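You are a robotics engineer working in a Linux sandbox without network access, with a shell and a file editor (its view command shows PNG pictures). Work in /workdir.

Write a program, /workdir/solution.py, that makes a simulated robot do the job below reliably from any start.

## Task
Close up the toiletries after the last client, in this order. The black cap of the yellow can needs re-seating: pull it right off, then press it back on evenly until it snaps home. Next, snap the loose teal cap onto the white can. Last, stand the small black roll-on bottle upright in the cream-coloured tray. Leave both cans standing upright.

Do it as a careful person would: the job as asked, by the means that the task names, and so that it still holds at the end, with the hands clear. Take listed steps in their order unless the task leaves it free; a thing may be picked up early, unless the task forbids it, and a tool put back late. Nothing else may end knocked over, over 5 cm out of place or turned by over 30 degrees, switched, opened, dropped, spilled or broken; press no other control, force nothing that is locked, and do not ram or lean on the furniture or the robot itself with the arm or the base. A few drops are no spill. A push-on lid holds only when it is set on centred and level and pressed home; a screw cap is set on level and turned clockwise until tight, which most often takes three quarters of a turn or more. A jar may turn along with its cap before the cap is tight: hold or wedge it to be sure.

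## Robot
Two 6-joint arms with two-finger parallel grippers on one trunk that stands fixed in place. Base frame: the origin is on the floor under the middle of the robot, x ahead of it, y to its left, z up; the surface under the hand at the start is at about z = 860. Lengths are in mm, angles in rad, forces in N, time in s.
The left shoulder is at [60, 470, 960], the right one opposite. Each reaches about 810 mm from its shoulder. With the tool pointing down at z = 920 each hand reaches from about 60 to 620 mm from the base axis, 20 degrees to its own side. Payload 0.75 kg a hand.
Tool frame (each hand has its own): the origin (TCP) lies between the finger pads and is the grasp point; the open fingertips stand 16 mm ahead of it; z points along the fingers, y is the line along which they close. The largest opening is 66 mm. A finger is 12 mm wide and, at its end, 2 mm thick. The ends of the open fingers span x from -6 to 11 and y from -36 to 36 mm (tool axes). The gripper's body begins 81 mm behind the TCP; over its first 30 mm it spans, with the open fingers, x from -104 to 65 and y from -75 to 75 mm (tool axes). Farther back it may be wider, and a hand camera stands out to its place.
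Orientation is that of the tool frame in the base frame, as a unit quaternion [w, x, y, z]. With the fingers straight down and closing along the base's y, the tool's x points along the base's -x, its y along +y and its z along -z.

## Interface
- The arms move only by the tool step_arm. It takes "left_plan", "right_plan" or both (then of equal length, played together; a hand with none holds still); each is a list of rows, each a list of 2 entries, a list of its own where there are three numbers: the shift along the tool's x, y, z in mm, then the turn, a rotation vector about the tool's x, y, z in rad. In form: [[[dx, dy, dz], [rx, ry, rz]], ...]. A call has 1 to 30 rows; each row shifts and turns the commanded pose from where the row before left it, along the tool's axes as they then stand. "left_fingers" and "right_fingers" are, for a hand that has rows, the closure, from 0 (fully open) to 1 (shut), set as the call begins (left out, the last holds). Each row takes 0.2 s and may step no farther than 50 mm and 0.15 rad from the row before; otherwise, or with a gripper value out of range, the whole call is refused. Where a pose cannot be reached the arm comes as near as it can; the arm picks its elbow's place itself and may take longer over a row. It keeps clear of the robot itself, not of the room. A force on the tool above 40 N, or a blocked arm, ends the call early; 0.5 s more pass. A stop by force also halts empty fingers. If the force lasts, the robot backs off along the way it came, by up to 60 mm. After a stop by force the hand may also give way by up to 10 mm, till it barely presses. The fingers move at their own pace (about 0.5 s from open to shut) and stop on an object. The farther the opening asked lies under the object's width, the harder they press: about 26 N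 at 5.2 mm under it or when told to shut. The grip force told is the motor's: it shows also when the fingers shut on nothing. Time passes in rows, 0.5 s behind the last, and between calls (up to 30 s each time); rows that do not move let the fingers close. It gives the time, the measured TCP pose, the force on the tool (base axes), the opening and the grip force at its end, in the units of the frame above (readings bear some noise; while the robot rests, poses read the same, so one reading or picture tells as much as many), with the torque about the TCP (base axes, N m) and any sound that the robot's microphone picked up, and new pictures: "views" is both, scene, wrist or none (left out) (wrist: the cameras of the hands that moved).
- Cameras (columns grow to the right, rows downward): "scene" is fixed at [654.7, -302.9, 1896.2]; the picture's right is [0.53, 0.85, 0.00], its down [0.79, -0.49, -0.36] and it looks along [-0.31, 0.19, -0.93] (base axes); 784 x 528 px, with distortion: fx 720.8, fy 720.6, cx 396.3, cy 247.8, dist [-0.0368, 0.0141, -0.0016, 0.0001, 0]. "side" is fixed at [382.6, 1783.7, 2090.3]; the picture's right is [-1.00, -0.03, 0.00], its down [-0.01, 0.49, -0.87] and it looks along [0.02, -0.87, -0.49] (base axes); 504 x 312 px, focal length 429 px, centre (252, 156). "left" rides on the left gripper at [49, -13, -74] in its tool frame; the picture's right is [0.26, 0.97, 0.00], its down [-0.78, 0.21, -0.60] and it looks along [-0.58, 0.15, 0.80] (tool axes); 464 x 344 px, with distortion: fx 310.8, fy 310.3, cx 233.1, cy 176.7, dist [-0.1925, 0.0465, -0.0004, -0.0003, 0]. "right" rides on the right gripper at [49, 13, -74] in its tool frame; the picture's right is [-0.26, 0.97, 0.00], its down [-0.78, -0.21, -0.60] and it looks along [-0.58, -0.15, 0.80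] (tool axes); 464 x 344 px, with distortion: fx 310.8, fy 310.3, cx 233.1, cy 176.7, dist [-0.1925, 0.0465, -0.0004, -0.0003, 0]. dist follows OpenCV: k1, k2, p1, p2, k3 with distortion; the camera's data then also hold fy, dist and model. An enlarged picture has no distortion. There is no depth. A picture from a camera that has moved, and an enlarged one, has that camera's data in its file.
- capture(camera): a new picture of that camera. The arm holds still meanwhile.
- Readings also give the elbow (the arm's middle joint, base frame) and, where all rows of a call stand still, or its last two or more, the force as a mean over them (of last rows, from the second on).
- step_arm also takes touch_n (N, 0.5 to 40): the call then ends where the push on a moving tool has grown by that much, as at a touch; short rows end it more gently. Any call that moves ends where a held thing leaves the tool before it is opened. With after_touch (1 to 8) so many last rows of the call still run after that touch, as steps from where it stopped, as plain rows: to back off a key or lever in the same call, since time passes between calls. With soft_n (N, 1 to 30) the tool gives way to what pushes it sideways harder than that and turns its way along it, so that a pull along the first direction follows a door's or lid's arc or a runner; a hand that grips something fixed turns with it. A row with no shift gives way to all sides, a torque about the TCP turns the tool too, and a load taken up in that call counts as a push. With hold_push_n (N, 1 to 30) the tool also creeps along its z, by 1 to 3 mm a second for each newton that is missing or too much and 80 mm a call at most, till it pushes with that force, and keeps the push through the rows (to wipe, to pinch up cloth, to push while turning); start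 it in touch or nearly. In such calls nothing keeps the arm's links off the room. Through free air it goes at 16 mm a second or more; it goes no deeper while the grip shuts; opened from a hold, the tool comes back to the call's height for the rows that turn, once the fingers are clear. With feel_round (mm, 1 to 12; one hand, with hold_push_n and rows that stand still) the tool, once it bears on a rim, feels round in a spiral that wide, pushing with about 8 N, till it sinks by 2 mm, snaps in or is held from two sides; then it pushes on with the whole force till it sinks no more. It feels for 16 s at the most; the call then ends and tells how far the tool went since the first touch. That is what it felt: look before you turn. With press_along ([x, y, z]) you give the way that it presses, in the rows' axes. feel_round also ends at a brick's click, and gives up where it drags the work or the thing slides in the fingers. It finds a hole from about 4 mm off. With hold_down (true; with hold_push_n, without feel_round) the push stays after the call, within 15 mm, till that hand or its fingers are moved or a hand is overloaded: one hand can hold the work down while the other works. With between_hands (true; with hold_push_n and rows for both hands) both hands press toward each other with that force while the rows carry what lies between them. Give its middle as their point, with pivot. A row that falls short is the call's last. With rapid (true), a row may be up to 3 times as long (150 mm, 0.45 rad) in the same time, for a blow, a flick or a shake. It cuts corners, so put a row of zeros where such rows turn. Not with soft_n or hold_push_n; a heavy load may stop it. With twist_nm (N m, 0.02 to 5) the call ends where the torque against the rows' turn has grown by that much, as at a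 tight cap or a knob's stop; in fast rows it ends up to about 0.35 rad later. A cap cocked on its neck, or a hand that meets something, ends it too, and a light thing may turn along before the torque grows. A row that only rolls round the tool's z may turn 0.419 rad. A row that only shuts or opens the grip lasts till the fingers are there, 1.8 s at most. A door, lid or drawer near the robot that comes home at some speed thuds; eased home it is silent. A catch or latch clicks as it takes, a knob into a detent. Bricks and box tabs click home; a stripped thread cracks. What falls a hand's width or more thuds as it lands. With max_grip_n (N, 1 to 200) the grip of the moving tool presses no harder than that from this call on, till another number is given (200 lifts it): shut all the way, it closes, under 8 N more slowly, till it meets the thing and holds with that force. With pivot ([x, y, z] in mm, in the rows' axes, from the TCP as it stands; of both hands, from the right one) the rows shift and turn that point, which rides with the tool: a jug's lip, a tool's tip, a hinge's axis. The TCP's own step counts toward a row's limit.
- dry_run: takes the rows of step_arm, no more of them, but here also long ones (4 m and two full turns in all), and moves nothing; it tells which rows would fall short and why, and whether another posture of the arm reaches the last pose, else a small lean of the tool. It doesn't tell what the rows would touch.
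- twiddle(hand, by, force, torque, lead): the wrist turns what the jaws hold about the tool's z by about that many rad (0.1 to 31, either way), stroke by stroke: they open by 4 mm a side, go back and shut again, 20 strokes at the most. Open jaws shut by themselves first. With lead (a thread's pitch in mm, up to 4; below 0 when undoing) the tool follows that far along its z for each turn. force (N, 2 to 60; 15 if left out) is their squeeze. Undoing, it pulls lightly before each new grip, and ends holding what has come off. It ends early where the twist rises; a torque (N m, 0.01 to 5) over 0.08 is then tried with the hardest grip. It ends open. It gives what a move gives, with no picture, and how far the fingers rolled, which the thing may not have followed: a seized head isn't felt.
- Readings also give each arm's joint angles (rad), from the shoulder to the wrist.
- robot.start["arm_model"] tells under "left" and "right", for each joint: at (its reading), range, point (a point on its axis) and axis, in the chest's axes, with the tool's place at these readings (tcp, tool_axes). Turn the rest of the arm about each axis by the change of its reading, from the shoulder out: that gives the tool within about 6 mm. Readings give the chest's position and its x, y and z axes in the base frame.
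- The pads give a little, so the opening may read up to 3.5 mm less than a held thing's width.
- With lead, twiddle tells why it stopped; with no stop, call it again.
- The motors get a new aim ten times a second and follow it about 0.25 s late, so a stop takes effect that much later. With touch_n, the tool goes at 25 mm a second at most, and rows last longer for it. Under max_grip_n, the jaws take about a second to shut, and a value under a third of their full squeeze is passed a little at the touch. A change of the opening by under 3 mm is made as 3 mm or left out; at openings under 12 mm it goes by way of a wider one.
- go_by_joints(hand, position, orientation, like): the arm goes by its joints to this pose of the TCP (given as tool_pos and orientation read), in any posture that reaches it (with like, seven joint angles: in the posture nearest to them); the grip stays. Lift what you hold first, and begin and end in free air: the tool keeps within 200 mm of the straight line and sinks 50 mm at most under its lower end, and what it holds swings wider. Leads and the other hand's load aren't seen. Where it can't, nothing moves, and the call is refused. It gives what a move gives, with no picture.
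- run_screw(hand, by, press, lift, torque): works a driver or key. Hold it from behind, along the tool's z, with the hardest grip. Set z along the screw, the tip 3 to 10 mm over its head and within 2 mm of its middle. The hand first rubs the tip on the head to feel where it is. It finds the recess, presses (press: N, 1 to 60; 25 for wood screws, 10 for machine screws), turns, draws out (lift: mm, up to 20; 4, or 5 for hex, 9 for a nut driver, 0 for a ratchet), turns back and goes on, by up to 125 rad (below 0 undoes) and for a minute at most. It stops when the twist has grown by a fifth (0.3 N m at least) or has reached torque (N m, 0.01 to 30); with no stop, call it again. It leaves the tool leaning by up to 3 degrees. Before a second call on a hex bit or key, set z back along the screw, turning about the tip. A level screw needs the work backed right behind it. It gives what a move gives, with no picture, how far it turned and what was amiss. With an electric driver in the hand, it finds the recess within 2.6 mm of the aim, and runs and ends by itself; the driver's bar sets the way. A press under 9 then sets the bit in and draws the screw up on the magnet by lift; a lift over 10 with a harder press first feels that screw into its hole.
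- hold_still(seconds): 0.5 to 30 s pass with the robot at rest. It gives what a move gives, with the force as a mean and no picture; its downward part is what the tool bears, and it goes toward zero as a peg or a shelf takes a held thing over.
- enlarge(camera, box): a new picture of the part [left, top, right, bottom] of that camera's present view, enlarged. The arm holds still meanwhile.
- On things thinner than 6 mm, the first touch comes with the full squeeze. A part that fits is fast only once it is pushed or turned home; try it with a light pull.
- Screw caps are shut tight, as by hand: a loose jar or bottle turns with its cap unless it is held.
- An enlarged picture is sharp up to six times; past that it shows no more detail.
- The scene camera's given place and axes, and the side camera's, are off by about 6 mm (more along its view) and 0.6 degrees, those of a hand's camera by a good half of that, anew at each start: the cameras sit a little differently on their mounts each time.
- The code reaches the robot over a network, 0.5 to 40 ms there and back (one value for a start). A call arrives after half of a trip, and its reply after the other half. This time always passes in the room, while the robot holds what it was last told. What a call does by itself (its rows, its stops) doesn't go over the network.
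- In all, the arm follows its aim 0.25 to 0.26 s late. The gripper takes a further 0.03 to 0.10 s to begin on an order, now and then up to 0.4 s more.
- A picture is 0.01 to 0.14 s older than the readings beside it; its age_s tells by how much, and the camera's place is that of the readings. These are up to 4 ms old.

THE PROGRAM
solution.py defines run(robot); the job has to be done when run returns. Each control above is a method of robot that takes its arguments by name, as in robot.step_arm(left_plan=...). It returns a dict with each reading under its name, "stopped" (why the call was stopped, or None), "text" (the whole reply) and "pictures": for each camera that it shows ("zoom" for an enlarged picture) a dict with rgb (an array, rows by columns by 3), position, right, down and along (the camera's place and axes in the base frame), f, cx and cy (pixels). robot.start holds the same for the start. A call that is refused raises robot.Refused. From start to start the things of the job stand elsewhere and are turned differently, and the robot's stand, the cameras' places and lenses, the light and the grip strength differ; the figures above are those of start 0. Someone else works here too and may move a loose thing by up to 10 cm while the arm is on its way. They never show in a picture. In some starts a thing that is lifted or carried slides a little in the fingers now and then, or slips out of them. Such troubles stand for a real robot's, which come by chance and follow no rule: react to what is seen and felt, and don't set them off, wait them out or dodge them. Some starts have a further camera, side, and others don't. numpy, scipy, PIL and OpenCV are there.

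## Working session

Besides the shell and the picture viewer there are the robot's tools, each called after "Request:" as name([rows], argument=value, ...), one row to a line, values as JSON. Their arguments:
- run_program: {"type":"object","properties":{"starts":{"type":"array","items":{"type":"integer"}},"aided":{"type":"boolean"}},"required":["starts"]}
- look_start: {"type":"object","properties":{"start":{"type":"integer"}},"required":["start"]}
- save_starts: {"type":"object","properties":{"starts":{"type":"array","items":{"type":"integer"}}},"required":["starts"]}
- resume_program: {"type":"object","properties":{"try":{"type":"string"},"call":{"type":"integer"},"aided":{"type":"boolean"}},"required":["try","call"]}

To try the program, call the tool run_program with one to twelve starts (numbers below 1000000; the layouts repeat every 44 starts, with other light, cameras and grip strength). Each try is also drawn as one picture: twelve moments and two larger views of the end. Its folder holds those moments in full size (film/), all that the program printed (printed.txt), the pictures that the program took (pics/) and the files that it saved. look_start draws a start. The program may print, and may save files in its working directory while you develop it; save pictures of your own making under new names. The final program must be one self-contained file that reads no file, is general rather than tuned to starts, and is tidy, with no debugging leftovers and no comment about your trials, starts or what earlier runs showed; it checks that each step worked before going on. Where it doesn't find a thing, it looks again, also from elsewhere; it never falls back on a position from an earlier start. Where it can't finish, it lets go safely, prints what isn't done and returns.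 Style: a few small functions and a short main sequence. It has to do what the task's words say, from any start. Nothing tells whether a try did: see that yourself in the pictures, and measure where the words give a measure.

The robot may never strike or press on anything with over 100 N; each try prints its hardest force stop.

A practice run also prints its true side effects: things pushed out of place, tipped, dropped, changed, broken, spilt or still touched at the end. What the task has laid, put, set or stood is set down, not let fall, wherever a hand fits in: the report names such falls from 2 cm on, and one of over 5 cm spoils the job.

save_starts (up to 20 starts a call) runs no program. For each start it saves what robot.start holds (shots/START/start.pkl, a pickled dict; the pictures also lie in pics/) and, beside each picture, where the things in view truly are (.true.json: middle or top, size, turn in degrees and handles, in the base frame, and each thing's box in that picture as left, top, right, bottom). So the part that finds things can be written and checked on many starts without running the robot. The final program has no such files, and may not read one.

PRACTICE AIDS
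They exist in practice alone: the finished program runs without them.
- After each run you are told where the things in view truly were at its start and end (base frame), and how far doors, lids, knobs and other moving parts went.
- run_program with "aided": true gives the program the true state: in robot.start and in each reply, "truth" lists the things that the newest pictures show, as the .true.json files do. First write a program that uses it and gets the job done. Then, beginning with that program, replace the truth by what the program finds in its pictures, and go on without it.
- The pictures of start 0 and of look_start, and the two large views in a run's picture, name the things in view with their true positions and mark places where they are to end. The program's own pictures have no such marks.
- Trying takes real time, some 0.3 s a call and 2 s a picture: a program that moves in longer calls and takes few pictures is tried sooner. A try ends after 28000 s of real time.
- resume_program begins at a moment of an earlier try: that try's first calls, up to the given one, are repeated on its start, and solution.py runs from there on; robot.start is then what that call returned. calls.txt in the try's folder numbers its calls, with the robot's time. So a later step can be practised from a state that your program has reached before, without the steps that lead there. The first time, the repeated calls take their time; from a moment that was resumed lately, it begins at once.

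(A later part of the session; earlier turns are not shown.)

```bash
cd /workdir/dev; cat src/c_arm.py
```

```text
# ---------------------------------------------------------------- the arms

SHOULDER = {'left': np.array([60.0, 470, 960]), 'right': np.array([60.0, -470, 960])}
OTHER = {'left': 'right', 'right': 'left'}
UPPER_ARM, FOREARM, HAND = np.array([60.0, 0, 300]), 300.0, 199.3
SPAN = np.linalg.norm(UPPER_ARM) + FOREARM
LOW, HIGH = np.array([[-3.05, -1.81, 0.04, -3.05, -1.83, -3.05], [3.05, 1.22, 3.1, 3.05, 2.19, 3.05]])
STIFFNESS = np.array([60, 230, 230, 78, 45, 10]) * 1000.0  # N mm / rad
LAG = np.array([-3, -2, -2, -3, -2, -3]) / 1000  # rad that a rising joint trails its command
# The open hand as boxes (lowest and highest corner, tool axes), from the fingertips back to the wrist.
BOXES = np.array([[[-8, -38, 0], [11, 38, 16]], [[-16, -55, -22], [15, 55, 0]], [[-30, -75, -81], [16, 75, -22]],
                  [[30, -35, -81], [60, 35, -67]], [[-45, -75, -125], [65, 75, -81]], [[-104, -28, -135], [-45, 28, -81]],
                  [[-45, -45, -230], [45, 45, -125]]])
# Edges of a finger that its camera sees, and a hull round the finger; y counts from the pad.
FINGER_EDGES = (((10.2, 0.3, 16.4), (-1.5, 0.3, 16.4), 6), ((-1.5, 0.3, 16.4), (-18.1, 4.9, -29.3), 30),
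                ((13.5, 16, -12.2), (8.3, 4.3, 14), 20))
FINGER_HULL = np.array([(11, -0.7, 17), (-2.5, -0.7, 17), (-26, 5.5, -48), (-10, 40, -35), (15, 22, -22), (9, 3, 17)])
STILL = [[0, 0, 0], [0, 0, 0]]


class Trouble(Exception):
    """Something did not go as it should."""


class Halted(Trouble):
    """A move was cut short."""


def mirror(hand):
    return np.array([-1, 1, 1, -1, 1, -1]) if hand == 'left' else np.ones(6)


def forward(hand, q):
    """The tool's pose at these joint angles."""
    q = q * mirror(hand)
    R = turn(UP * q[0]) @ turn([0, q[1], 0])
    elbow = SHOULDER[hand] + R @ UPPER_ARM
    R = R @ turn([0, q[2] - np.pi / 2, 0])
    wrist = elbow + FOREARM * R[:, 0]
    R = R @ turn([q[3], 0, 0]) @ turn([0, q[4], 0]) @ turn([q[5], 0, 0])
    return wrist + HAND * R[:, 0], R @ turn([0, np.pi / 2, 0])


def wrist_at(hand, pose):
    """The wrist's place, from the shoulder."""
    return pose[0] - HAND * pose[1][:, 2] - SHOULDER[hand]


def inverse(hand, pose, near=None):
    """Joint angles for a pose; out of reach, those of the stretched arm.

    The wrist is set nearest to near, or else by the tool's pitch alone, so that it never flips with a load.
    """
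    wrist = wrist_at(hand, pose)
    far, upper = np.clip(np.linalg.norm(wrist), 20, SPAN - 0.2), SPAN - FOREARM
    yaw, rise = np.arctan2(wrist[1], wrist[0]), np.arctan2(wrist[2], np.hypot(*wrist[:2]))
    lean = np.arctan2(*UPPER_ARM[::-2]) - rise - np.arccos((upper ** 2 + far ** 2 - FOREARM ** 2) / (2 * upper * far))
    dip = np.arccos((FOREARM ** 2 + far ** 2 - upper ** 2) / (2 * FOREARM * far)) - rise
    M = aim(yaw, dip - np.pi / 2).T @ pose[1] @ turn([0, -np.pi / 2, 0])
    both = [mirror(hand) * [yaw, lean, dip - lean + np.pi / 2, np.arctan2(s * M[1, 0], -s * M[2, 0]),
                            s * np.arccos(np.clip(M[0, 0], -1, 1)), np.arctan2(s * M[0, 1], s * M[0, 2])] for s in (1, -1)]
    return both[int(pose[1][2, 2] > -0.4)] if near is None else min(both, key=lambda q: np.abs(q - near)[3:].sum())


def spare_reach(hand, pose):
    return SPAN - np.linalg.norm(wrist_at(hand, pose))


def bearing(hand, point):
    return np.arctan2(*(point - SHOULDER[hand])[1::-1])


def between(start, goal, step=15, angle=0.08):
    """Poses along the straight way from start to goal, start left out."""
    shift, twist = goal[0] - start[0], turn_vector(start[1].T @ goal[1])
    count = int(max(np.linalg.norm(shift) / step, np.linalg.norm(twist) / angle)) + 1
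    return [(start[0] + shift * t, start[1] @ turn(twist * t)) for t in np.arange(1, count + 1) / count]


def moved(pose, shift):
    return pose[0] + shift, pose[1]


def raised(sight, height):
    return sight._replace(foot=sight.foot + height * sight.axis)


def to_tool(pose, sight):
    return sight._replace(foot=pose[1].T @ (sight.foot - pose[0]), axis=pose[1].T @ sight.axis)


def to_base(pose, sight):
    return sight._replace(foot=pose[0] + pose[1] @ sight.foot, axis=pose[1] @ sight.axis)


class Arm:
    """One arm. Its joints are soft and stick, so each command is set off by the lag that it will have."""

    def __init__(self, robot, hand):
        self.robot, self.hand, self.heard = robot, hand, set()
        self.load, self.origin, self.aloft, self.engaged = None, None, False, False
        self.read(robot.start)
        self.command, self.lag = self.pose, LAG
        picture = robot.start['pictures'][hand]
        view = View(picture)
        self.beige, self.axes = view.beige, view.axes @ self.pose[1]
        self.eye = self.pose[1].T @ (view.eye - self.pose[0]) - self.finger_offset(view)

    def read(self, reply):
        w, x, y, z = reply[self.hand + '_orientation']
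        self.pose = np.array(reply[self.hand + '_tool_pos']), Rotation.from_quat([x, y, z, w]).as_matrix()
        self.q = inverse(self.hand, self.pose, np.delete(reply[self.hand + '_joint angles'], 2))
        self.width = reply[self.hand + '_gripper_width']
        self.heard |= {sound for sound in ('pop', 'snap') if sound in reply['text']}
        if 'snap' in reply['text']:
            self.aloft = False

    def on_finger(self, points, side):
        return self.pose[0] + (points + [0, self.width / 2, 0]) * [1, side, 1] @ self.pose[1].T

    def finger_offset(self, view):
        """How far the fingers lie from where the camera's given mount puts them, in tool axes."""
        points, tangents = [], []
        for side, (a, b, count) in product((1, -1), FINGER_EDGES):
            points.append(self.on_finger(np.linspace(a, b, count + 2)[1:-1], side))
            tangents.append(np.gradient(points[-1], axis=0) * side)
        uv, normal = view.outline(np.vstack(points), np.vstack(tangents))
        points, normal, offset = np.vstack(points)[view.shows(uv)], normal[view.shows(uv)], np.zeros(3)
        for span, width in ((10, 3), (1.5, 1)):
            trials = offset + span * np.mgrid[-1:1.01:0.1, -1:1.01:0.1, -1:1.01:0.2].reshape(3, -1).T
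            uv = view.project(points + (trials @ self.pose[1].T)[:, None])
            contrast = view.sample(uv + width * normal) - view.sample(uv - width * normal)
            offset = trials[np.abs(np.tanh(contrast[..., 0]).mean(1)).argmax()]
        return offset

    def look(self):
        p, R = self.pose
        picture = self.robot.capture(camera=self.hand)['pictures'][self.hand]
        right, down, along = self.axes @ R.T
        view = View(dict(picture, position=p + R @ self.eye, right=right, down=down, along=along), self.beige)
        hull = np.linspace(FINGER_HULL, np.roll(FINGER_HULL, -1, 0), 10).reshape(-1, 3)
        for side in (1, -1):
            view.hide(self.on_finger(hull, side))
        return view

    def band(self, q):
        """How far each joint's command must turn back before the joint follows."""
        radius = np.linalg.norm((forward(self.hand, q)[0] - SHOULDER[self.hand])[:2])
        return np.array([6, 0.075 * radius + 1, 16, 6, 12, 6]) / 1000

    def lag_at(self, q):
        """What the joints will trail by when they come to q; one that stays keeps what it has."""
        band, now = self.band(q), self.q - inverse(self.hand, self.command, self.q)
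        return np.where(np.abs(q - self.q) > 0.0015, self.lag + band * (q < self.q), now.clip(self.lag, self.lag + band))

    def rows(self, poses):
        rows = []
        for goal in poses:
            for p, R in between(self.command, goal, 45, 0.14):
                p0, R0 = self.command
                rows.append([(R0.T @ (p - p0)).tolist(), turn_vector(R0.T @ R).tolist()])
                self.command = p, R
        return rows

    def jump(self, pose):
        """Go by the joints, through free air."""
        q, self.lag = inverse(self.hand, pose), LAG
        q = np.clip(q - self.lag_at(q), LOW, HIGH)
        p, R = forward(self.hand, q)
        x, y, z, w = Rotation.from_matrix(R).as_quat().tolist()
        try:
            reply = self.robot.go_by_joints(hand=self.hand, position=p.tolist(), orientation=[w, x, y, z],
                                            like=np.insert(q, 2, 0).tolist())
        except self.robot.Refused:
            steps = int(np.abs(q - self.q).max() / 0.1) + 2
            return play({self: [forward(self.hand, q) for q in np.linspace(self.q, q, steps)[1:]]})
        self.command = p, R
        take_in(reply, [self])

    def glide(self, pose, step=15, free=True):
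        """Go straight; in free air, learn from what is left over."""
        path, q = [], self.q
        for waypoint in between(self.pose, pose, max(step, np.linalg.norm(pose[0] - self.pose[0]) / 20)):
            q = inverse(self.hand, waypoint, q)
            path.append(q)
        lag, moving = self.lag_at(q), np.abs(q - self.q) > 0.0015
        play({self: [forward(self.hand, np.clip(q - lag, LOW, HIGH)) for q in path]})
        if free:
            self.lag = np.clip(self.lag + 0.8 * moving * (self.q - q), -0.03, 0.03)

    def settle(self, pose, within=2.0):
        for _ in range(3):
            self.glide(pose)
            if np.linalg.norm(self.pose[0] - pose[0]) < within:
                break

    def straining(self, q, force):
        """The command under which the tool, stuck at q, bears on something with this force."""
        here = forward(self.hand, q)[0]
        J = np.array([forward(self.hand, q + dq)[0] - here for dq in 1e-5 * np.eye(6)]) * 1e5
        wind_up = J @ force / STIFFNESS
        lag = self.lag + self.band(q) * (1 - np.tanh(wind_up / 0.003)) / 2
        return forward(self.hand, np.clip(q + wind_up - lag, LOW, HIGH))

    def fingers(self, closure):
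        take_in(self.robot.step_arm(**{self.hand + '_plan': [STILL] * 4, self.hand + '_fingers': closure}), [self])


def take_in(reply, arms):
    """Update arms from a reply; a lost load or a stop is trouble."""
    cut_short = reply['stopped'] or ('short by' in reply['text'] and 'a pose was out of reach')
    for arm in arms:
        arm.read(reply)
        if cut_short:
            arm.command = arm.pose
    for arm in arms:
        if arm.load and (arm.width < 2 * arm.load.thing.rings[0][0] - 12 or 'left the tool' in reply['text']):
            name, arm.load = arm.load.thing.name, None
            raise Trouble(f'the {name} slipped in the fingers')
    if cut_short:
        raise Halted(cut_short)


def play(paths):
    """Command each arm through its poses, all in one call."""
    plans = {arm.hand + '_plan': arm.rows(poses) for arm, poses in paths.items()}
    count = max(map(len, plans.values()))
    plans = {name: rows + [STILL] * (count - len(rows)) for name, rows in plans.items()}
    for first in range(0, count, 30):
        take_in(next(iter(paths)).robot.step_arm(**{name: rows[first:first + 30] for name, rows in plans.items()}), paths)
```

```bash
cd /workdir/dev; cat src/d_plan.py
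```

```text
# ---------------------------------------------------------------- planning

# The fingers hold a thing this high above its foot; they point along yaw and dip by pitch.
Grip = namedtuple('Grip', 'height yaw pitch')
ENOUGH = 30  # a margin beyond which more is no better

# Ways to hold a thing, as (cost, height, pitch).
CAN_STYLES = [(abs(pitch - 12) / 6 + (height - 100) / 12, height, pitch * DEG) for height in (100, 120) for pitch in (0, 6, 12, 18)]
CAP_STYLES = [(max(42 - pitch, (pitch - 42) / 2) / 2, 25, pitch * DEG) for pitch in (30, 34, 38, 42, 48, 54)]
BOTTLE_STYLES = [(abs(pitch - 65) / 8, 42, pitch * DEG) for pitch in range(40, 91, 10)]


def choose(options, margins):
    """Of (cost, option) pairs the one whose least margin, less its cost, is greatest, with that value."""
    best = -np.inf, None
    for cost, option in sorted(options, key=lambda pair: pair[0]):
        value = ENOUGH - cost
        if value <= best[0]:
            break
        for margin in margins(option):
            value = min(value, margin - cost)
            if value <= best[0]:
                break
        else:
            best = value, option
    return best


def jointly(*values):
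    """The value of a plan with two parts: mostly that of the worse."""
    return min(values) + 0.3 * (max(values) - ENOUGH)


def surface(sight):
    if sight.thing is TRAY:
        return tray_model(sight.foot, sight.axis)[0]
    r, z = np.array([ring[:2] for ring in sight.thing.rings], float).T
    heights, phi = np.linspace(0, z[-1], int(z[-1] / 20) + 2)[:, None], np.arange(10) * np.pi / 5
    r = np.interp(heights, z, r)
    points = np.stack(np.broadcast_arrays(r * np.cos(phi), r * np.sin(phi), heights), -1).reshape(-1, 3)
    return sight.foot + points @ turn_between(UP, sight.axis).T


def obstacles_in(layout, *but):
    """Points on the other things, and on a fence beyond the last of them that stands for the wall."""
    names = [sight.thing.name for sight in but if sight]
    wall = min([-640, *(sight.foot[1] - 120 for sight in layout.values())])
    fence = list(product(range(200, 700, 40), [wall], range(880, 1100, 40)))
    return np.vstack([fence, *(surface(sight) for name, sight in layout.items() if name not in names)])


def room(pose, obstacles, load=None):
    """The margin that a hand, with its load, has from the obstacles and the worktop."""
    local = (obstacles - pose[0]) @ pose[1]
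    gap = np.linalg.norm(np.maximum(BOXES[:, :1] - local, local - BOXES[:, 1:]).clip(0), axis=2).min()
    if load:
        height = (local - load.foot) @ load.axis
        aside = np.linalg.norm(local - load.foot - height[:, None] * load.axis, axis=1) - load.thing.rings[0][0]
        gap = min(gap, np.hypot(aside.clip(0), np.maximum(-height, height - load.thing.rings[-1][1]).clip(0)).min())
    return 2 * min(gap - 8, pose[0][2] + (BOXES[3:] * pose[1][2]).min(1).sum(1).min() - WORKTOP)


def margins_along(hand, poses, obstacles, load=None):
    """How far these poses stay from both ends of the reach, a straight wrist, the joints' stops and the obstacles."""
    for pose in poses:
        yield 1.2 * (spare_reach(hand, pose) - 10)
        yield np.hypot(*wrist_at(hand, pose)[:2]) - 140
        q = inverse(hand, pose)
        yield 100 * min(abs(q[4]), (q - LOW).min(), (HIGH - q).min())
        yield room(pose, obstacles, load)


def hold_pose(sight, grip):
    return sight.foot + grip.height * sight.axis, turn_between(UP, sight.axis) @ aim(grip.yaw, grip.pitch)


def place_pose(load, goal, yaw):
    """The pose, pointing along yaw, that puts a load's foot and axis where the goal's are."""
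    R = aim(yaw, np.arctan2(-load.axis[2], -load.axis[0]))
    R = turn_between(R @ load.axis, goal.axis) @ R
    return goal.foot - R @ load.foot, R


def yaw_of(pose):
    return np.arctan2(-pose[1][0, 1], pose[1][1, 1])


def short_of(pose, back, up):
    return moved(pose, up * UP - back * heading(yaw_of(pose)))


def drawn_back(pose):
    return moved(pose, -70 * pose[1][:, 2])


def way_in(hand, pose):
    """Where a hand stops to look on its way to a grip."""
    return [short_of(pose, back, up) for back, up in ((90, 30), (45, 12), (12, 2))]


def way_up(hand, pose):
    return [moved(pose, up * UP) for up in (35, 70)]


def way_off(hand, pose):
    return way_in(hand, pose) + way_up(hand, pose)


def way_on(hand, pose):
    """The way to seat a cap begins off to one side, where the cap does not hide the can."""
    R = aim(yaw_of(pose), 44 * DEG)
    return [(pose[0] + R @ [0, -110 if hand == 'left' else 110, -115], R), *way_off(hand, pose)]


def swings(pitch):
    """How far a hand may point aside from straight out of its shoulder, as (cost, angle)."""
    return [(abs(swing) * (0.03 + 0.15 * np.cos(pitch)), swing * DEG) for swing in range(-90, 91, 10)]


def plan_grip(hand, sight, height, pitch, way, obstacles, beside=None):
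    """The best way round for a hand at a thing; beside is the yaw of the other hand, if that is there too."""
    def margins(grip):
        if beside is not None:
            yield abs(grip.yaw - beside) / DEG - 60
        pose = hold_pose(sight, grip)
        yield from margins_along(hand, [pose, *way(hand, pose)], obstacles)
        yield room(drawn_back(pose), obstacles)
    if lies(sight):
        return choose([(0, Grip(height, np.arctan2(*sight.axis[1::-1]), pitch))], margins)
    return choose([(cost, Grip(height, bearing(hand, sight.foot) + swing, pitch)) for cost, swing in swings(pitch)], margins)


def plan_best(styles, plan, hands=SHOULDER):
    """Of what plan gives for each hand and style, as (value, result), the best."""
    plan = cache(plan)
    value, best = choose([(cost, (hand, *style)) for hand in hands for cost, *style in styles], lambda x: [plan(*x)[0]])
    return value, plan(*best)[1]


def plan_transfer(layout, sight, goal, styles, way):
    """A hand and its grips to take a thing and to put it at a goal."""
    def plan(hand, height, pitch):
        first, pick = plan_grip(hand, sight, height, pitch, way_up if lies(sight) else way_in, at_sight)
        second, place = plan_grip(hand, goal, height, pitch, way, at_goal)
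        return jointly(first, second), (hand, pick, place)
    at_sight, at_goal = obstacles_in(layout, sight), obstacles_in(layout, sight, goal)
    if lies(sight):  # it is held above its axis, and the fingers may brush the tray's wall beside it
        at_sight = at_sight[np.linalg.norm(at_sight - raised(sight, 40).foot, axis=1) > 85] - 8 * UP
    return plan_best(styles, plan)


def plan_aside(layout, sight, spots, pitches, then=lambda spot: ENOUGH):
    """The best of these spots to put a thing on, with the hand and its grips; then gives the value of what follows."""
    def plan(spot):
        value, way = plan_transfer(layout, sight, spot, styles, way_up)
        return value, (spot, *way)

    def margins(spot):
        yield np.linalg.norm(obstacles_in(layout, sight) - spot.foot - 45 * UP, axis=1).min() - 50
        yield plan(spot)[0]
        yield then(spot)
    styles = [(0, sight.thing.rings[-1][1] / 2, pitch * DEG) for pitch in pitches]
    return plan(choose([(apart(spot, sight) / 100, spot) for spot in spots], margins)[1])


def plan_righting(layout, sight, origin):
    """Stand a fallen thing up in line with the foremost thing, or failing that first lay it there more handily."""
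    def stand(fallen):
        return plan_aside(layout, fallen, [sight._replace(foot=foot, axis=UP) for foot in feet], (30, 34, 38))
    front = min(surface(other)[:, 0].min() for other in (origin, *layout.values()))
    feet = [np.r_[xy, WORKTOP] for xy in (origin.foot[:2], *product((front + 35, front + 75), range(-350, 101, 50)))]
    lying = [sight._replace(foot=foot + sight.thing.rings[0][0] * UP, axis=heading(yaw)) for foot in feet for yaw in (-1.6, 1.6)]
    direct = stand(sight)
    return direct if direct[0] > -3 else plan_aside(layout, sight, lying, range(-30, 31, 10), lambda spot: stand(spot)[0])


def plan_pull(layout, can):
    """One hand and its grip on a can, and the other hand's grip on the cap."""
    @cache
    def on_cap(hand, beside):
        return plan_best(CAP_STYLES, lambda hand, height, pitch: plan_grip(
            hand, can, SEAT + height - 1, pitch, way_off, obstacles, beside), [hand])

    def plan(hand, height, pitch):
        first, hold = plan_grip(hand, can, height, pitch, way_in, obstacles)
        second, pull = on_cap(OTHER[hand], round(hold.yaw, 1))
        return jointly(min(first + 5, ENOUGH), second), (hand, hold, pull)
    obstacles = obstacles_in(layout, can)
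    return plan_best(CAN_STYLES, plan)


def plan_slide(layout, can, goal):
    """A hand and its grips at both ends, to slide a can over the worktop to a goal."""
    def grips(hand, height, pitch, swing):
        return [Grip(height, bearing(hand, end.foot) + swing, pitch) for end in (can, goal)]

    def margins(option):
        hand, (start, end) = option[0], map(hold_pose, (can, goal), grips(*option))
        yield from margins_along(hand, [start, end, *way_in(hand, start), *way_in(hand, end)], obstacles)
        yield from margins_along(hand, between(start, end, 25, 0.2), obstacles, to_tool(start, can))
    obstacles = obstacles_in(layout, can)
    value, best = choose([(cost + more, (hand, height, pitch, swing)) for hand in SHOULDER
                          for cost, height, pitch in CAN_STYLES for more, swing in swings(pitch)], margins)
    return value, (best[0], *grips(*best))


def cans_in(layout):
    return [sight for sight in layout.values() if sight.thing.name.endswith('can')]


def free_spots(layout, can):
    """Places to slide a can to: short of the worktop's edge, and in front of whatever stands behind the cans."""
    front = min(can.foot[0], 20 + min(sight.foot[0] for sight in layout.values()))
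    back = max(sight.foot[0] for sight in cans_in(layout))
    return [can._replace(foot=can.foot + [x, y, 0]) for x in range(0, -241, -30) for y in range(-240, 241, 30)
            if front <= can.foot[0] + x <= back - abs(y) / 2]


def plan_spot(layout, can, plan, spots):
    """Which of these spots a can had best be slid to, going by the value that plan gives a layout; mostly none."""
    def margins(spot):
        sliding = ENOUGH if spot is can else plan_slide(layout, can, spot)[0]
        yield sliding
        yield jointly(sliding, plan({**layout, can.thing.name: spot})[0])
    return choose([(0, can), *((7 + apart(spot, can) / 45, spot) for spot in spots)], margins)


def plan_move(layout, can, plan):
    """Which can to slide where, before the work on this can; the other one may be in the way."""
    spots = free_spots(layout, can)
    value, spot = plan_spot(layout, can, plan, spots)
    for other in cans_in(layout):
        if value < 10 and other is not can:
            ideal = plan_spot({name: sight for name, sight in layout.items() if sight is not other}, can, plan, spots)[1]
            worth, aside = plan_spot(layout, other, lambda cleared: plan_spot(cleared, can, plan, [ideal]), free_spots(layout, other))
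            if worth > value + 1:
                return other, aside
    return can, spot
```

```bash
cd /workdir/dev; cat src/e_job.py
```

```text
# ---------------------------------------------------------------- the work cell

class Cell:
    """The arms, where each thing was last seen, where slid cans belong, and what was lifted and put down well."""

    def __init__(self, robot):
        self.robot = robot
        self.arms = {hand: Arm(robot, hand) for hand in SHOULDER}
        self.seen, self.before, self.homes, self.lifted, self.placed = {}, {}, {}, {}, set()

    def views(self):
        """Views of the counter, as (view, fixed camera): the handiest first."""
        for camera in ('scene', 'side'):
            if camera in self.robot.start['pictures']:
                yield View(self.robot.capture(camera=camera)['pictures'][camera]), camera
        for arm in self.arms.values():
            for swing, (radius, pitch) in product((60, 30, 0), ((300, 90), (400, 65))):
                travel(self, arm, perch(arm.hand, swing, radius, pitch))
                yield arm.look(), None
            park(self, arm)

    def confirm(self, view, camera, sight):
        """Whether a sight holds up; a doubtful one is checked in an enlarged picture."""
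        if camera is None or not 0.2 < sight.score < 0.4:
            return sight.score > 0.3
        size = np.array(view.free.shape[::-1]) // 3
        corner = np.clip(view.project(surface(sight)).mean(0) - size / 2, 0, 2 * size).astype(int)
        zoom = self.robot.enlarge(camera=camera, box=np.r_[corner, corner + size].tolist())['pictures']['zoom']
        return slide(View(zoom, view.beige), sight, 10, LEVEL, 2).score > 0.3

    def search(self, view, thing):
        """Likely places for a thing; one that has been lifted may have fallen over."""
        sights = scan(view, thing)
        if thing in self.lifted and not (thing in self.placed and sights[0].score > 0.4):
            sights += scan(view, thing, lying=True)
        return sights

    def admit(self, view, camera, *things):
        """Add those of these things that a view shows; a place where the thing stood before goes first."""
        sights = [sight for thing in things if thing.name not in self.seen for sight in self.search(view, thing)]
        for sight in sorted(sights, key=lambda s: -s.score - 0.15 * (apart(s, self.before.get(s.thing.name)) < 30)):
            vacant = all(apart(sight, other) > 35 or TRAY in (sight.thing, other.thing) for other in self.seen.values())
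            if sight.thing.name not in self.seen and vacant and self.confirm(view, camera, sight):
                self.seen[sight.thing.name] = sight

    def shows(self, thing):
        return any(sight.thing is thing and not lies(sight) for sight in self.seen.values())

    def survey(self):
        """Find all things of the job, from as many places as it takes."""
        self.before, self.seen = self.seen, {}
        for view in self.views():
            self.admit(*view, TRAY, ROLL_ON, YELLOW_CAN, WHITE_CAN, WHITE_OPEN)
            self.admit(*view, YELLOW_OPEN)
            caps = [cap for _, bare, cap in (YELLOW_SET, WHITE_SET) if self.shows(bare)]
            self.admit(*view, *caps)
            if len(self.seen) == 4 + len(caps):
                break

    def need(self, thing):
        if thing.name not in self.seen or lies(self.seen[thing.name]):
            raise Trouble(f'the {thing.name} is not seen standing')
        return self.seen[thing.name]


def travel(cell, arm, goal):
    """Go through free air. A wrist that has to flip stretches the arm, so it does that away from the other arm."""
    if inverse(arm.hand, goal)[4] * arm.q[4] < 0:
        cross(cell, arm, perch(arm.hand, 45, 300, 90))
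    cross(cell, arm, goal)


def cross(cell, arm, goal):
    """Go up, over and down, only as high as need be; near the wall the elbow has little headroom."""
    def at_height(pose, z):
        pose = moved(pose, UP * (min(z, ceiling(pose[0])) - pose[0][2]))
        while spare_reach(arm.hand, pose) < 25:
            pose = moved(pose, -10 * heading(bearing(arm.hand, pose[0])))
        return pose

    def margins(z):
        for q in np.linspace(*(inverse(arm.hand, at_height(pose, z)) for pose in (arm.pose, goal)), 12):
            yield room(forward(arm.hand, q), obstacles, arm.load) - 12
    obstacles = obstacles_in(cell.seen, arm.load)
    z = choose([(lift / 20, max(arm.pose[0][2], goal[0][2]) + lift) for lift in range(0, 200, 30)], margins)[1]
    for pose in (at_height(arm.pose, z), at_height(goal, z)):
        if min(np.linalg.norm(pose[0] - end[0]) for end in (arm.pose, goal)) > 20:
            arm.jump(pose)
    arm.jump(goal)


def ceiling(point):
    return 1050 if point[1] < -380 else np.inf


def perch(hand, swing, radius, pitch):
    """A pose above all things, swung from straight ahead toward the other arm; angles in degrees."""
    yaw = -np.sign(SHOULDER[hand][1]) * swing * DEG
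    point = SHOULDER[hand] + radius * heading(yaw)
    return np.r_[point[:2], min(1150, ceiling(point))], aim(yaw, pitch * DEG)


def park(cell, arm):
    """Fold an arm in over the robot's base, out of the scene camera's way."""
    pose = perch(arm.hand, 90, 285, 90)
    if np.linalg.norm(arm.pose[0] - pose[0]) > 50:
        travel(cell, arm, pose)


def spot(view, sight, span, sway):
    seen = locate(view, sight, span, sway)
    if seen.score < SURE:
        raise Trouble(f'the {sight.thing.name} is not where it was')
    return seen


def close_in(cell, arm, sight, grip):
    """Bring the open hand up to a thing by its camera; gives the thing's place as this arm reckons it."""
    travel(cell, arm, way_in(arm.hand, hold_pose(sight, grip))[0])
    sight, arm.engaged = spot(arm.look(), sight, 45, 0.06), True
    for stop, span, sway in ((1, 12, 0.01), (2, 7, 0.003)):
        arm.glide(way_in(arm.hand, hold_pose(sight, grip))[stop])
        sight = spot(arm.look(), sight, span, sway)
    return sight


def grasp(arm, sight, grip):
    arm.fingers(1)
    if abs(arm.width - 2 * sight.thing.rings[0][0]) > 8:
        raise Trouble(f'the fingers missed the {sight.thing.name}')
    arm.load, arm.origin = to_tool(arm.pose, sight), (sight, grip.yaw)


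def take(cell, arm, sight, grip):
    sight = close_in(cell, arm, sight, grip)
    arm.settle(hold_pose(sight, grip))
    grasp(arm, sight, grip)
    return sight


def take_lying(cell, arm, sight, grip):
    """Take a lying thing from above. In the tray the hand comes down aslant, so that a finger rolls it off the wall."""
    def above(up):
        return moved(hold_pose(sight, grip._replace(yaw=np.arctan2(*sight.axis[1::-1]))), up * UP + roll * (1 - up / 80))
    side, tray = np.cross(UP, sight.axis), cell.need(TRAY)
    middle = raised(sight, grip.height)
    roll = side * np.clip(0.55 * (tray.foot - middle.foot) @ side, -32, 32) * inside(middle, tray)
    travel(cell, arm, above(100))
    sight, arm.engaged = spot(arm.look(), sight, 45, 0.12), True
    arm.glide(above(55))
    sight = spot(arm.look(), sight, 12, 0.02)
    arm.settle(above(45))
    arm.glide(above(4), step=5, free=False)
    grasp(arm, sight._replace(foot=sight.foot + roll), grip)
    return sight


def check_load(arm):
    """See how the load lies in the fingers now; gives the view with the load blanked out."""
    view, (p, R) = arm.look(), arm.pose
    seen = locate(view, to_base(arm.pose, arm.load), 4, 0.02)
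    for swing in (0, 10, -10, 20, -20, 30, -30):
        if seen.score < 0.58:
            seen = ranked([seen, locate(view, to_base((p, R @ turn([0, swing * DEG, 0])), arm.load), 24, 0.06)])[0]
    if seen.score > SURE:
        arm.load = to_tool(arm.pose, seen)
    view.hide(model(*to_base(arm.pose, arm.load)[1:], view.eye)[0])
    return view


def lift(cell, arm, height):
    """Raise the load by height: a little at first, and on only as it is seen to come along."""
    z = to_base(arm.pose, arm.load).foot[2]
    cell.lifted.setdefault(arm.load.thing, arm.origin[0])
    cell.placed.discard(arm.load.thing)
    arm.aloft = True
    for _ in range(4):
        arm.glide(moved(arm.pose, 18 * UP))
        check_load(arm)
        risen = to_base(arm.pose, arm.load).foot[2] - z
        if risen > 12:
            break
    if height - risen > 8:
        arm.glide(moved(arm.pose, (height - risen) * UP))


def touch_down(arm, pose, depths=range(6, 37, 6)):
    """Lower the hand to a pose, and on until something bears its load."""
    arm.glide(moved(pose, 8 * UP), free=False)
    for depth in depths:
        arm.glide(moved(pose, -depth * UP), step=5, free=False)
        if arm.pose[0][2] > pose[0][2] - depth + 4.5:
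            break
    arm.aloft = False
    relax(arm)


def set_down(cell, arm, goal, yaw):
    """Carry the load to over a goal, and lower it there."""
    travel(cell, arm, moved(place_pose(arm.load, goal, yaw), 70 * UP))
    check_load(arm)
    touch_down(arm, place_pose(arm.load, goal, yaw))


def relax(arm):
    play({arm: [arm.straining(arm.q, 0 * UP)]})


def release(arm):
    relax(arm)
    arm.load = None
    arm.fingers(0)
    arm.engaged = False
    arm.glide(drawn_back(arm.pose))


def pull_off(arm, holder):
    """Pull ever harder, while the holder bears down as hard, and lift the cap well clear."""
    start, q, held = arm.pose, arm.q, holder.q
    arm.heard.clear()
    for force in range(3, 37, 3):
        play({arm: [arm.straining(q, force * UP)] * 2, holder: [holder.straining(held, -(force + 3) * UP)] * 2})
        if 'pop' in arm.heard or arm.pose[0][2] > start[0][2] + 15:
            break
    else:
        raise Trouble('the cap does not come off')
    arm.aloft = True
    play({holder: [holder.straining(held, -4 * UP)]})
    arm.glide(moved(start, 60 * UP))


def press(arm, home):
    """Push the cap down ever harder; tells whether it snapped before it went astray."""
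    arm.glide(home, step=5, free=False)
    q, start = inverse(arm.hand, home, arm.q), arm.pose[0]
    for force in range(3, 31, 3):
        if 'snap' in arm.heard or np.linalg.norm(arm.pose[0] - start) > 5 + force / 8:
            break
        try:
            play({arm: [arm.straining(q, -force * UP)] * 2})
        except Halted:
            q = arm.q
    relax(arm)
    return 'snap' in arm.heard


def glimpse(view, can):
    """A can's place, brought up to date if enough of it shows beside the cap."""
    if view.shows(view.project(model(*can[1:], view.eye)[0])).sum() < 20:
        return can
    seen = locate(view, can, 6, 0.002)
    return seen if seen.score > SURE else can


def seat(arm, can, yaw):
    """Bring the held cap down on a can by the hand's camera, and press until it snaps."""
    def pose(up):
        return place_pose(arm.load, raised(can, SEAT + up), yaw)
    arm.heard.clear()
    for _ in range(3):
        check_load(arm)
        arm.glide(pose(40))
        for up in (14, 7):
            arm.settle(pose(up), 2.5)
            can = glimpse(check_load(arm), can)
        if press(arm, pose(0)):
            return
        arm.glide(moved(arm.pose, 35 * UP))
    raise Trouble('the cap does not snap home')


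def clear(cell):
    """Put back what the hands hold, and get them out of the way."""
    for arm in sorted(cell.arms.values(), key=lambda arm: -arm.pose[0][2]):
        if arm.aloft and arm.load:
            set_down(cell, arm, *arm.origin)
        elif arm.aloft and arm.width > 10:
            touch_down(arm, moved(arm.pose, -8 * UP), range(0, 100, 10))
        arm.aloft = False
        if arm.engaged:
            release(arm)
        park(cell, arm)


# ---------------------------------------------------------------- the job

def feasible(plan):
    if plan[0] < -5:
        raise Trouble('there is no safe way to reach in')
    return plan[1]


def slide_can(cell, can, goal):
    """Slide a can over the worktop to a goal."""
    hand, first, last = feasible(plan_slide(cell.seen, can, goal))
    arm = cell.arms[hand]
    cell.homes.setdefault(can.thing.name, can)
    seen = take(cell, arm, can, first)
    end = place_pose(arm.load, seen._replace(foot=seen.foot + goal.foot - can.foot), last.yaw)
    arm.glide(moved(end, 3 * UP), step=8, free=False)
    arm.glide(moved(end, -4 * UP), free=False)
    cell.seen[can.thing.name] = can._replace(foot=goal.foot)


def reseat(cell, can, bare, cap, hand, hold, pull):
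    """One hand holds the can while the other pulls its cap off and presses it on again."""
    holder, arm = cell.arms[hand], cell.arms[OTHER[hand]]
    take(cell, holder, can, hold)
    take(cell, arm, can, pull)
    check_load(arm)
    can = to_base(arm.pose, arm.load)
    arm.origin = raised(can, SEAT)._replace(thing=cap), pull.yaw
    arm.load = to_tool(arm.pose, arm.origin[0])
    cell.lifted.setdefault(cap, can)
    pull_off(arm, holder)
    seat(arm, can._replace(thing=bare), pull.yaw)


def fit(cell, can, cap, hand, pick, place):
    """Put a loose cap on a can. The hand first visits the can, since the cap will hide it."""
    arm = cell.arms[hand]
    can = close_in(cell, arm, can, place._replace(height=SEAT + place.height))
    arm.glide(drawn_back(arm.pose))
    arm.engaged = False
    take(cell, arm, cap, pick)
    lift(cell, arm, 40)
    above = hold_pose(raised(can, SEAT), place)
    travel(cell, arm, way_on(hand, above)[0])
    if apart(raised(spot(check_load(arm), can, 20, 0.02), SEAT), raised(can, SEAT)) > 25:
        raise Trouble(f'the {can.thing.name} is not where it was')
    arm.glide(moved(above, 75 * UP))
    seat(arm, can, place.yaw)


def close_can(cell, closed, bare, cap):
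    """Get a can's cap snapped home, or first slide a can so that the hands can do that."""
    can = cell.need(closed)
    loose = cell.need(cap) if can.thing is bare else None

    def plan(layout):
        if loose:
            return plan_transfer(layout, loose, raised(layout[closed.name], SEAT), CAP_STYLES, way_on)
        return plan_pull(layout, layout[closed.name])
    start, goal = plan_move(cell.seen, can, plan)
    if goal is not start:
        return slide_can(cell, start, goal)
    if loose:
        fit(cell, can, loose, *feasible(plan(cell.seen)))
    else:
        reseat(cell, can, bare, cap, *feasible(plan(cell.seen)))
    cell.placed.add(cap)


def is_closed(cell, closed, bare, cap):
    return cap in cell.placed and cell.shows(closed)


def put_back(cell, closed):
    slide_can(cell, cell.need(closed), cell.homes[closed.name])


def is_back(cell, closed):
    return closed.name not in cell.homes or apart(cell.homes[closed.name], cell.seen.get(closed.name)) < 25


def stow(cell):
    """Stand the roll-on in the middle of the tray."""
    bottle, tray = cell.need(ROLL_ON), cell.need(TRAY)
    goal = Sight(1, ROLL_ON, tray.foot + 4 * UP, UP)
    hand, pick, place = feasible(plan_transfer(cell.seen, bottle, goal, BOTTLE_STYLES, way_up))
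    arm = cell.arms[hand]
    seen = take(cell, arm, bottle, pick)
    lift(cell, arm, 70)
    set_down(cell, arm, seen._replace(foot=goal.foot + seen.foot - bottle.foot), place.yaw)
    cell.placed.add(ROLL_ON)


def inside(sight, tray):
    offset = sight.foot - tray.foot
    return abs(offset @ tray.axis) < 75 and abs(offset @ np.cross(UP, tray.axis)) < 90


def is_stowed(cell):
    in_view = cell.shows(ROLL_ON) and cell.shows(TRAY)
    return ROLL_ON in cell.placed and in_view and inside(cell.need(ROLL_ON), cell.need(TRAY))


def stand_up(cell):
    """Stand what has fallen over on its foot again."""
    fallen = next(filter(lies, cell.seen.values()))
    goal, hand, pick, place = feasible(plan_righting(cell.seen, fallen, cell.lifted[fallen.thing]))
    arm = cell.arms[hand]
    seen = take_lying(cell, arm, fallen, pick)
    lift(cell, arm, 70)
    set_down(cell, arm, goal._replace(foot=goal.foot + seen.foot - fallen.foot), place.yaw)


def all_stand(cell):
    return not any(map(lies, cell.seen.values()))


# Each step: its name, whether it is done, the work toward it, and what both apply to.
Step = namedtuple('Step', 'name done work things')
STEPS = (Step('standing up what fell over', all_stand, stand_up, ()),
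         Step('re-seating the black cap', is_closed, close_can, YELLOW_SET),
         Step('putting the yellow can back', is_back, put_back, (YELLOW_CAN,)),
         Step('capping the white can', is_closed, close_can, WHITE_SET),
         Step('putting the white can back', is_back, put_back, (WHITE_CAN,)),
         Step('standing the roll-on in the tray', is_stowed, stow, ()))


def attempt(action, *arguments):
    try:
        action(*arguments)
    except Trouble as trouble:
        print(f'Setback: {trouble}')
        return False
    return True


def take_stock(cell):
    clear(cell)
    cell.survey()
    clear(cell)


def run(robot):
    cell, tries, undone = Cell(robot), Counter(), STEPS
    while any(attempt(take_stock, cell) for _ in range(4)):
        undone = [step for step in STEPS if not step.done(cell, *step.things)]
        step = next((step for step in undone if tries[step] < 7), None)
        if step is None:
            break
        tries[step] += 1
        attempt(step.work, cell, *step.things)
    print('Not done: ' + ', '.join(step.name for step in undone) if undone else 'All done')
```

```bash
cd /workdir/dev; cat src/z_dev.py; cat src/x4.py; cat lib.py; cat sum.py; cat lg; cat sub.py; ls /workdir/runs | tail -20; df -h /workdir | tail -1
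```

```text
# ======== dev logging
import builtins, time, traceback, sys
np.set_printoptions(precision=1, suppress=True, linewidth=220)
_F = open('out.txt', 'w'); _N = [0, 0]; _TRUTH = {}; _REC = []
def log(*a): builtins.print(*a, file=_F); _F.flush()
def print(*a): builtins.print(*a); log('PRINT', *a)
_STD = ('clock', 'left_', 'right_', 'chest', 'left joints', 'right joints')
_NAMES = {'mousse can': 'Y', 'mousse cap': 'Bc', 'dry shampoo can': 'W', 'dry shampoo cap': 'Tc', 'roll on bottle': 'Ro', 'sorting tray': 'Tr'}
def _truth(r):
    o = []
    for t in r.get('truth') or []:
        if t['name'] in _NAMES and 'centre' in t:
            s = f"{_NAMES[t['name']]}({t['centre'][0]:.0f},{t['centre'][1]:.0f},z{t['foot_top_z'][0]:.0f},t{t['tilt']})"
            if _TRUTH.get(t['name']) != s: o.append(s)
            _TRUTH[t['name']] = s
    if o: log('      TRUE', *o)
class _Robot:
    def __init__(s, r): s.r = r; s.start = r.start; s.Refused = r.Refused; _truth(r.start)
    def __getattr__(s, name):
        def call(**kw):
            fr = [f.name for f in traceback.extract_stack()[:-1] if f.name not in ('play', '<module>', 'run', 'call')]
            try: r = getattr(s.r, name)(**kw); _N[0] += 1
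            except s.Refused as e: _N[0] += 1; log(f'{_N[0]:3d} REFUSED', name, e); raise
            _REC.append((_N[0], name, fr[-3:], kw, {k: v for k, v in r.items() if k != 'pictures'}))
            if name in ('capture', 'enlarge'):
                if 'heard' in r['text']: log('   (capture)', [l for l in r['text'].split('\n') if 'heard' in l])
                _truth(r); return r
            hs = [h for h in SHOULDER if h + '_plan' in kw or kw.get('hand') == h]
            x = [l[:200] for l in r['text'].split('\n') if not l.startswith(_STD + ('stops so far',))]
            log(f"{_N[0]:3d} {'.'.join(fr[-2:])[-22:]:22s} t={r['clock']:.0f}", *[f"{h[0]} {np.array(r[h+'_tool_pos'])} q5={r[h+'_joint angles'][5]:.2f} F={np.array(r[h+'_force']).round()} w={r[h+'_gripper_width']}" for h in hs], *x)
            return r
        return call
_locate = locate
def locate(view, sight, span, sway):
    s = _locate(view, sight, span, sway)
    im = cv2.resize(view.picture['rgb'][:, :, ::-1], None, fx=1.5, fy=1.5)
    cv2.drawContours(im, cv2.findContours(cv2.resize(view.free, None, fx=1.5, fy=1.5), cv2.RETR_LIST, cv2.CHAIN_APPROX_NONE)[0], -1, (255, 128, 0), 1)
    for g, c in ((sight, (0, 0, 255)), (s, (0, 255, 0))):
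        for p in view.project(model(g.thing, g.foot, g.axis, view.eye)[0])[::2 if g is sight else 1]: cv2.circle(im, (int(p[0] * 1.5), int(p[1] * 1.5)), 1, c, -1)
    cv2.putText(im, f'{_N[0]} {s.thing.name} {s.score:.2f}', (5, 505), 0, 0.8, (0, 255, 255), 2)
    cv2.imwrite(f'd{_N[1]:02d}.jpg', im)
    import pickle; pickle.dump((view.picture, view.beige, view.free, tuple(sight.thing), sight.foot, sight.axis, span, sway), open(f'v{_N[1]:02d}.pkl', 'wb'))
    log(f'      SEE d{_N[1]:02d} {s.thing.name} s={s.score:.2f} top={s.foot + s.axis * (s.thing.rings[-1][1] - 25)} d={s.foot - sight.foot + (s.axis - sight.axis) * (s.thing.rings[-1][1] - 25)} tilt={s.axis[:2] / DEG}'); _N[1] += 1
    return s
_confirm = Cell.confirm
def _c(self, view, camera, sight):
    r = _confirm(self, view, camera, sight)
    if r and sight.score < 0.4 or camera == 'scene' and 0.2 < sight.score < 0.4: log(f'      CONFIRM {camera} {sight.thing.name} {sight.foot} {sight.score:.2f} {r}')
    return r
Cell.confirm = _c
_survey = Cell.survey
def _s(self, *a, **k):
    try: return _survey(self, *a, **k)
    finally: log('   SURVEY', *[f'{n}{"*" if len(s.thing.rings) == 5 and s.thing.rings[-1][1] > 190 else ""} {s.foot[:2].round()}{" LIES %.0f" % (np.arctan2(*s.axis[1::-1]) / DEG) if lies(s) else ""} {s.score:.2f} |' for n, s in self.seen.items()])
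Cell.survey = _s
_glide = Arm.glide
def _g(self, pose, *a, **k):
    _glide(self, pose, *a, **k); _F.seek(_F.tell() - 1); log(f' e={self.pose[0] - pose[0]} r={np.linalg.norm(turn_vector(self.pose[1].T @ pose[1])) / DEG:.1f}')
Arm.glide = _g
_jump = Arm.jump
def _j(self, pose, *a, **k):
    _jump(self, pose, *a, **k); _F.seek(_F.tell() - 1); log(f' e={self.pose[0] - pose[0]}')
Arm.jump = _j
def _fmt(x):
    if isinstance(x, Grip): return f'h{x.height:.0f}/y{x.yaw / DEG:.0f}/p{x.pitch / DEG:.0f}'
    if isinstance(x, Arm): return x.hand
    if isinstance(x, Sight): return f'{x.foot.round()}{x.axis}'
    if isinstance(x, tuple): return '(' + ' '.join(map(_fmt, x)) + ')'
    return f'{x:.1f}' if isinstance(x, float) else str(x)
def _logged(f):
    def g(*a, **k):
        r = f(*a, **k)
        if not any(x.name in ('plan_move', 'plan_righting') for x in traceback.extract_stack()): log('   PLAN', f.__name__, _fmt(r))
        return r
    return g
plan_transfer, plan_pull, plan_slide, plan_righting = map(_logged, (plan_transfer, plan_pull, plan_slide, plan_righting))
_run = run
def run(robot):
    t0 = time.process_time()
    try: _run(_Robot(robot))
    except Exception as e:
        log(traceback.format_exc()); builtins.print('CRASH', repr(e))
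    import pickle; pickle.dump(_REC, open('rec.pkl', 'wb'))
    log('cpu', round(time.process_time() - t0))

# drop the roll-on in or by the tray, then let the main loop recover
_main = _run
def _run(robot):
    global STEPS, Cell
    cell = Cell(robot); take_stock(cell)
    rng = np.random.default_rng(int(abs(robot.start['left_tool_pos'][0] * 10 + cell.seen['tray'].foot[0])))
    bottle, tray = cell.need(ROLL_ON), cell.need(TRAY)
    goal = Sight(1, ROLL_ON, tray.foot + 4 * UP, UP)
    hand, pick, place = feasible(plan_transfer(cell.seen, bottle, goal, BOTTLE_STYLES, way_up))
    arm = cell.arms[hand]; seen = take(cell, arm, bottle, pick); lift(cell, arm, 75)
    t = rng.choice([0.15, 0.9, 1.0, 1.1]); foot = seen.foot + t * (goal.foot - bottle.foot) + np.r_[rng.normal(0, 12, 2), 75]
    p, R = place_pose(arm.load, seen._replace(foot=foot), pick.yaw + t * (place.yaw - pick.yaw))
    travel(cell, arm, (p, R))
    arm.glide((p, turn(heading(rng.uniform(0, 6.28)) * 0.55) @ R))
    arm.load = None; arm.aloft = False; arm.fingers(0); arm.engaged = False
    arm.glide(moved(arm.pose, 50 * UP))
    log('DROPPED', t)
    STEPS = STEPS[0], STEPS[-1]
    Cell = lambda robot: cell
    _main(robot)
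import sys,time,types,pickle,glob,os,re
sys.path.insert(0,'/workdir/dev')
exec(''.join(open('/workdir/dev/src/'+f).read() for f in ('a_geo.py','b_vis.py','c_arm.py','d_plan.py','e_job.py')))
np.set_printoptions(precision=1,suppress=True,linewidth=200)
THINGS=[YELLOW_CAN,YELLOW_OPEN,WHITE_CAN,WHITE_OPEN,BLACK_CAP,TEAL_CAP,ROLL_ON,TRAY]
def load(f):
    pic,beige,free,th,foot,axis,span,sway=pickle.load(open(f,'rb'))
    v=View(pic,beige); v.free=free
    thing=min((t for t in THINGS if t.name==th[0]),key=lambda t:abs(t.rings[-1][1]-th[1][-1][1]) if t.rings else 0)
    return v,Sight(0,thing,foot,axis),span,sway
def draw(view,sights,txt='',z=1.5):
    im=cv2.resize(view.picture['rgb'][:,:,::-1],None,fx=z,fy=z)
    for g,c in zip(sights,((0,255,0),(0,0,255),(255,0,255),(255,255,0))):
        for p in view.project(model(g.thing,g.foot,g.axis,view.eye)[0]): cv2.circle(im,(int(p[0]*z),int(p[1]*z)),1,c,-1)
    cv2.putText(im,txt,(5,im.shape[0]-10),0,0.5*z,(0,255,255),2); return im
def top(s): return s.foot+s.axis*(s.thing.rings[-1][1]-25)
import sys,glob,re
for f in sorted(glob.glob(f'/workdir/runs/{sys.argv[1]}_*/out.txt'),key=lambda f:int(re.search(r'start(\d+)',f)[1])):
    L=open(f).read().split('\n'); s=int(re.search(r'start(\d+)',f)[1]); n=0; o=[]; k=0; fmax=0
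    for l in L:
        m=re.match(r'\s*(\d+) ',l)
        if m:
            n=int(m[1])
            for F in re.findall(r'F=\[(.*?)\]',l): fmax=max(fmax,sum(float(x)**2 for x in F.split())**.5)
            if 'seat.press' in l: k+=1
            if 'heard: snap' in l: o.append(f'snap@{k}'); k=0
            elif 'press.relax' in l and k: o.append(f'NOSNAP@{n}'); k=0
            for w in ('thud','left the tool','stopped in','short by','REFUSED'):
                if w in l: o.append(f'{w}@{n}')
        if l.startswith('PRINT Set'): o.append(f'[{n}:{l[15:50]}]')
        if 'CONFIRM' in l and 'False' in l and 'unconf' not in o: o.append('unconf')
        m=re.search(r'SEE d(\d+) (\w+).* s=([\d.]+) .* d=\[(.*?)\]',l)
        if m and float(m[3])<0.48: o.append(f'low:d{m[1]}{m[2][0]}{m[3]}')
    print(s,f'L{s%44}',f'F{fmax:.0f}',*o)
#!/bin/bash
# lg run from to : log between call numbers, without joint noise
awk -v a=$2 -v b=$3 '{ if ($1 ~ /^[0-9]+$/) n=$1; if (n>=a && n<=b) print }' runs/$1/out.txt | sed 's/_[gj]\.//; s/  */ /g; s/\[ /[/g; s/ \]/]/g; s/\. / /g; s/\.\]/]/g' | cut -c1-230
def sub(f,a,b,n=1):
    s=open('/workdir/dev/src/'+f).read(); assert s.count(a)>=1,(f,a); open('/workdir/dev/src/'+f,'w').write(s.replace(a,b) if n==0 else s.replace(a,b,n))
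def block(f,start,end,new):
    s=open('/workdir/dev/src/'+f).read(); i=s.index(start); j=s.index(end,i+1) if end else len(s); open('/workdir/dev/src/'+f,'w').write(s[:i]+new+s[j:])
024_start69
024_start70
024_start72
024_start85
024_start86
025_start0
025_start1
025_start11
025_start24
025_start4
025_start8
026_start68
027_start0
027_start13
027_start16
027_start2
027_start27
027_start35
027_start5
027_start8
/dev/vda        252G  4.5G   77G   6% /
```

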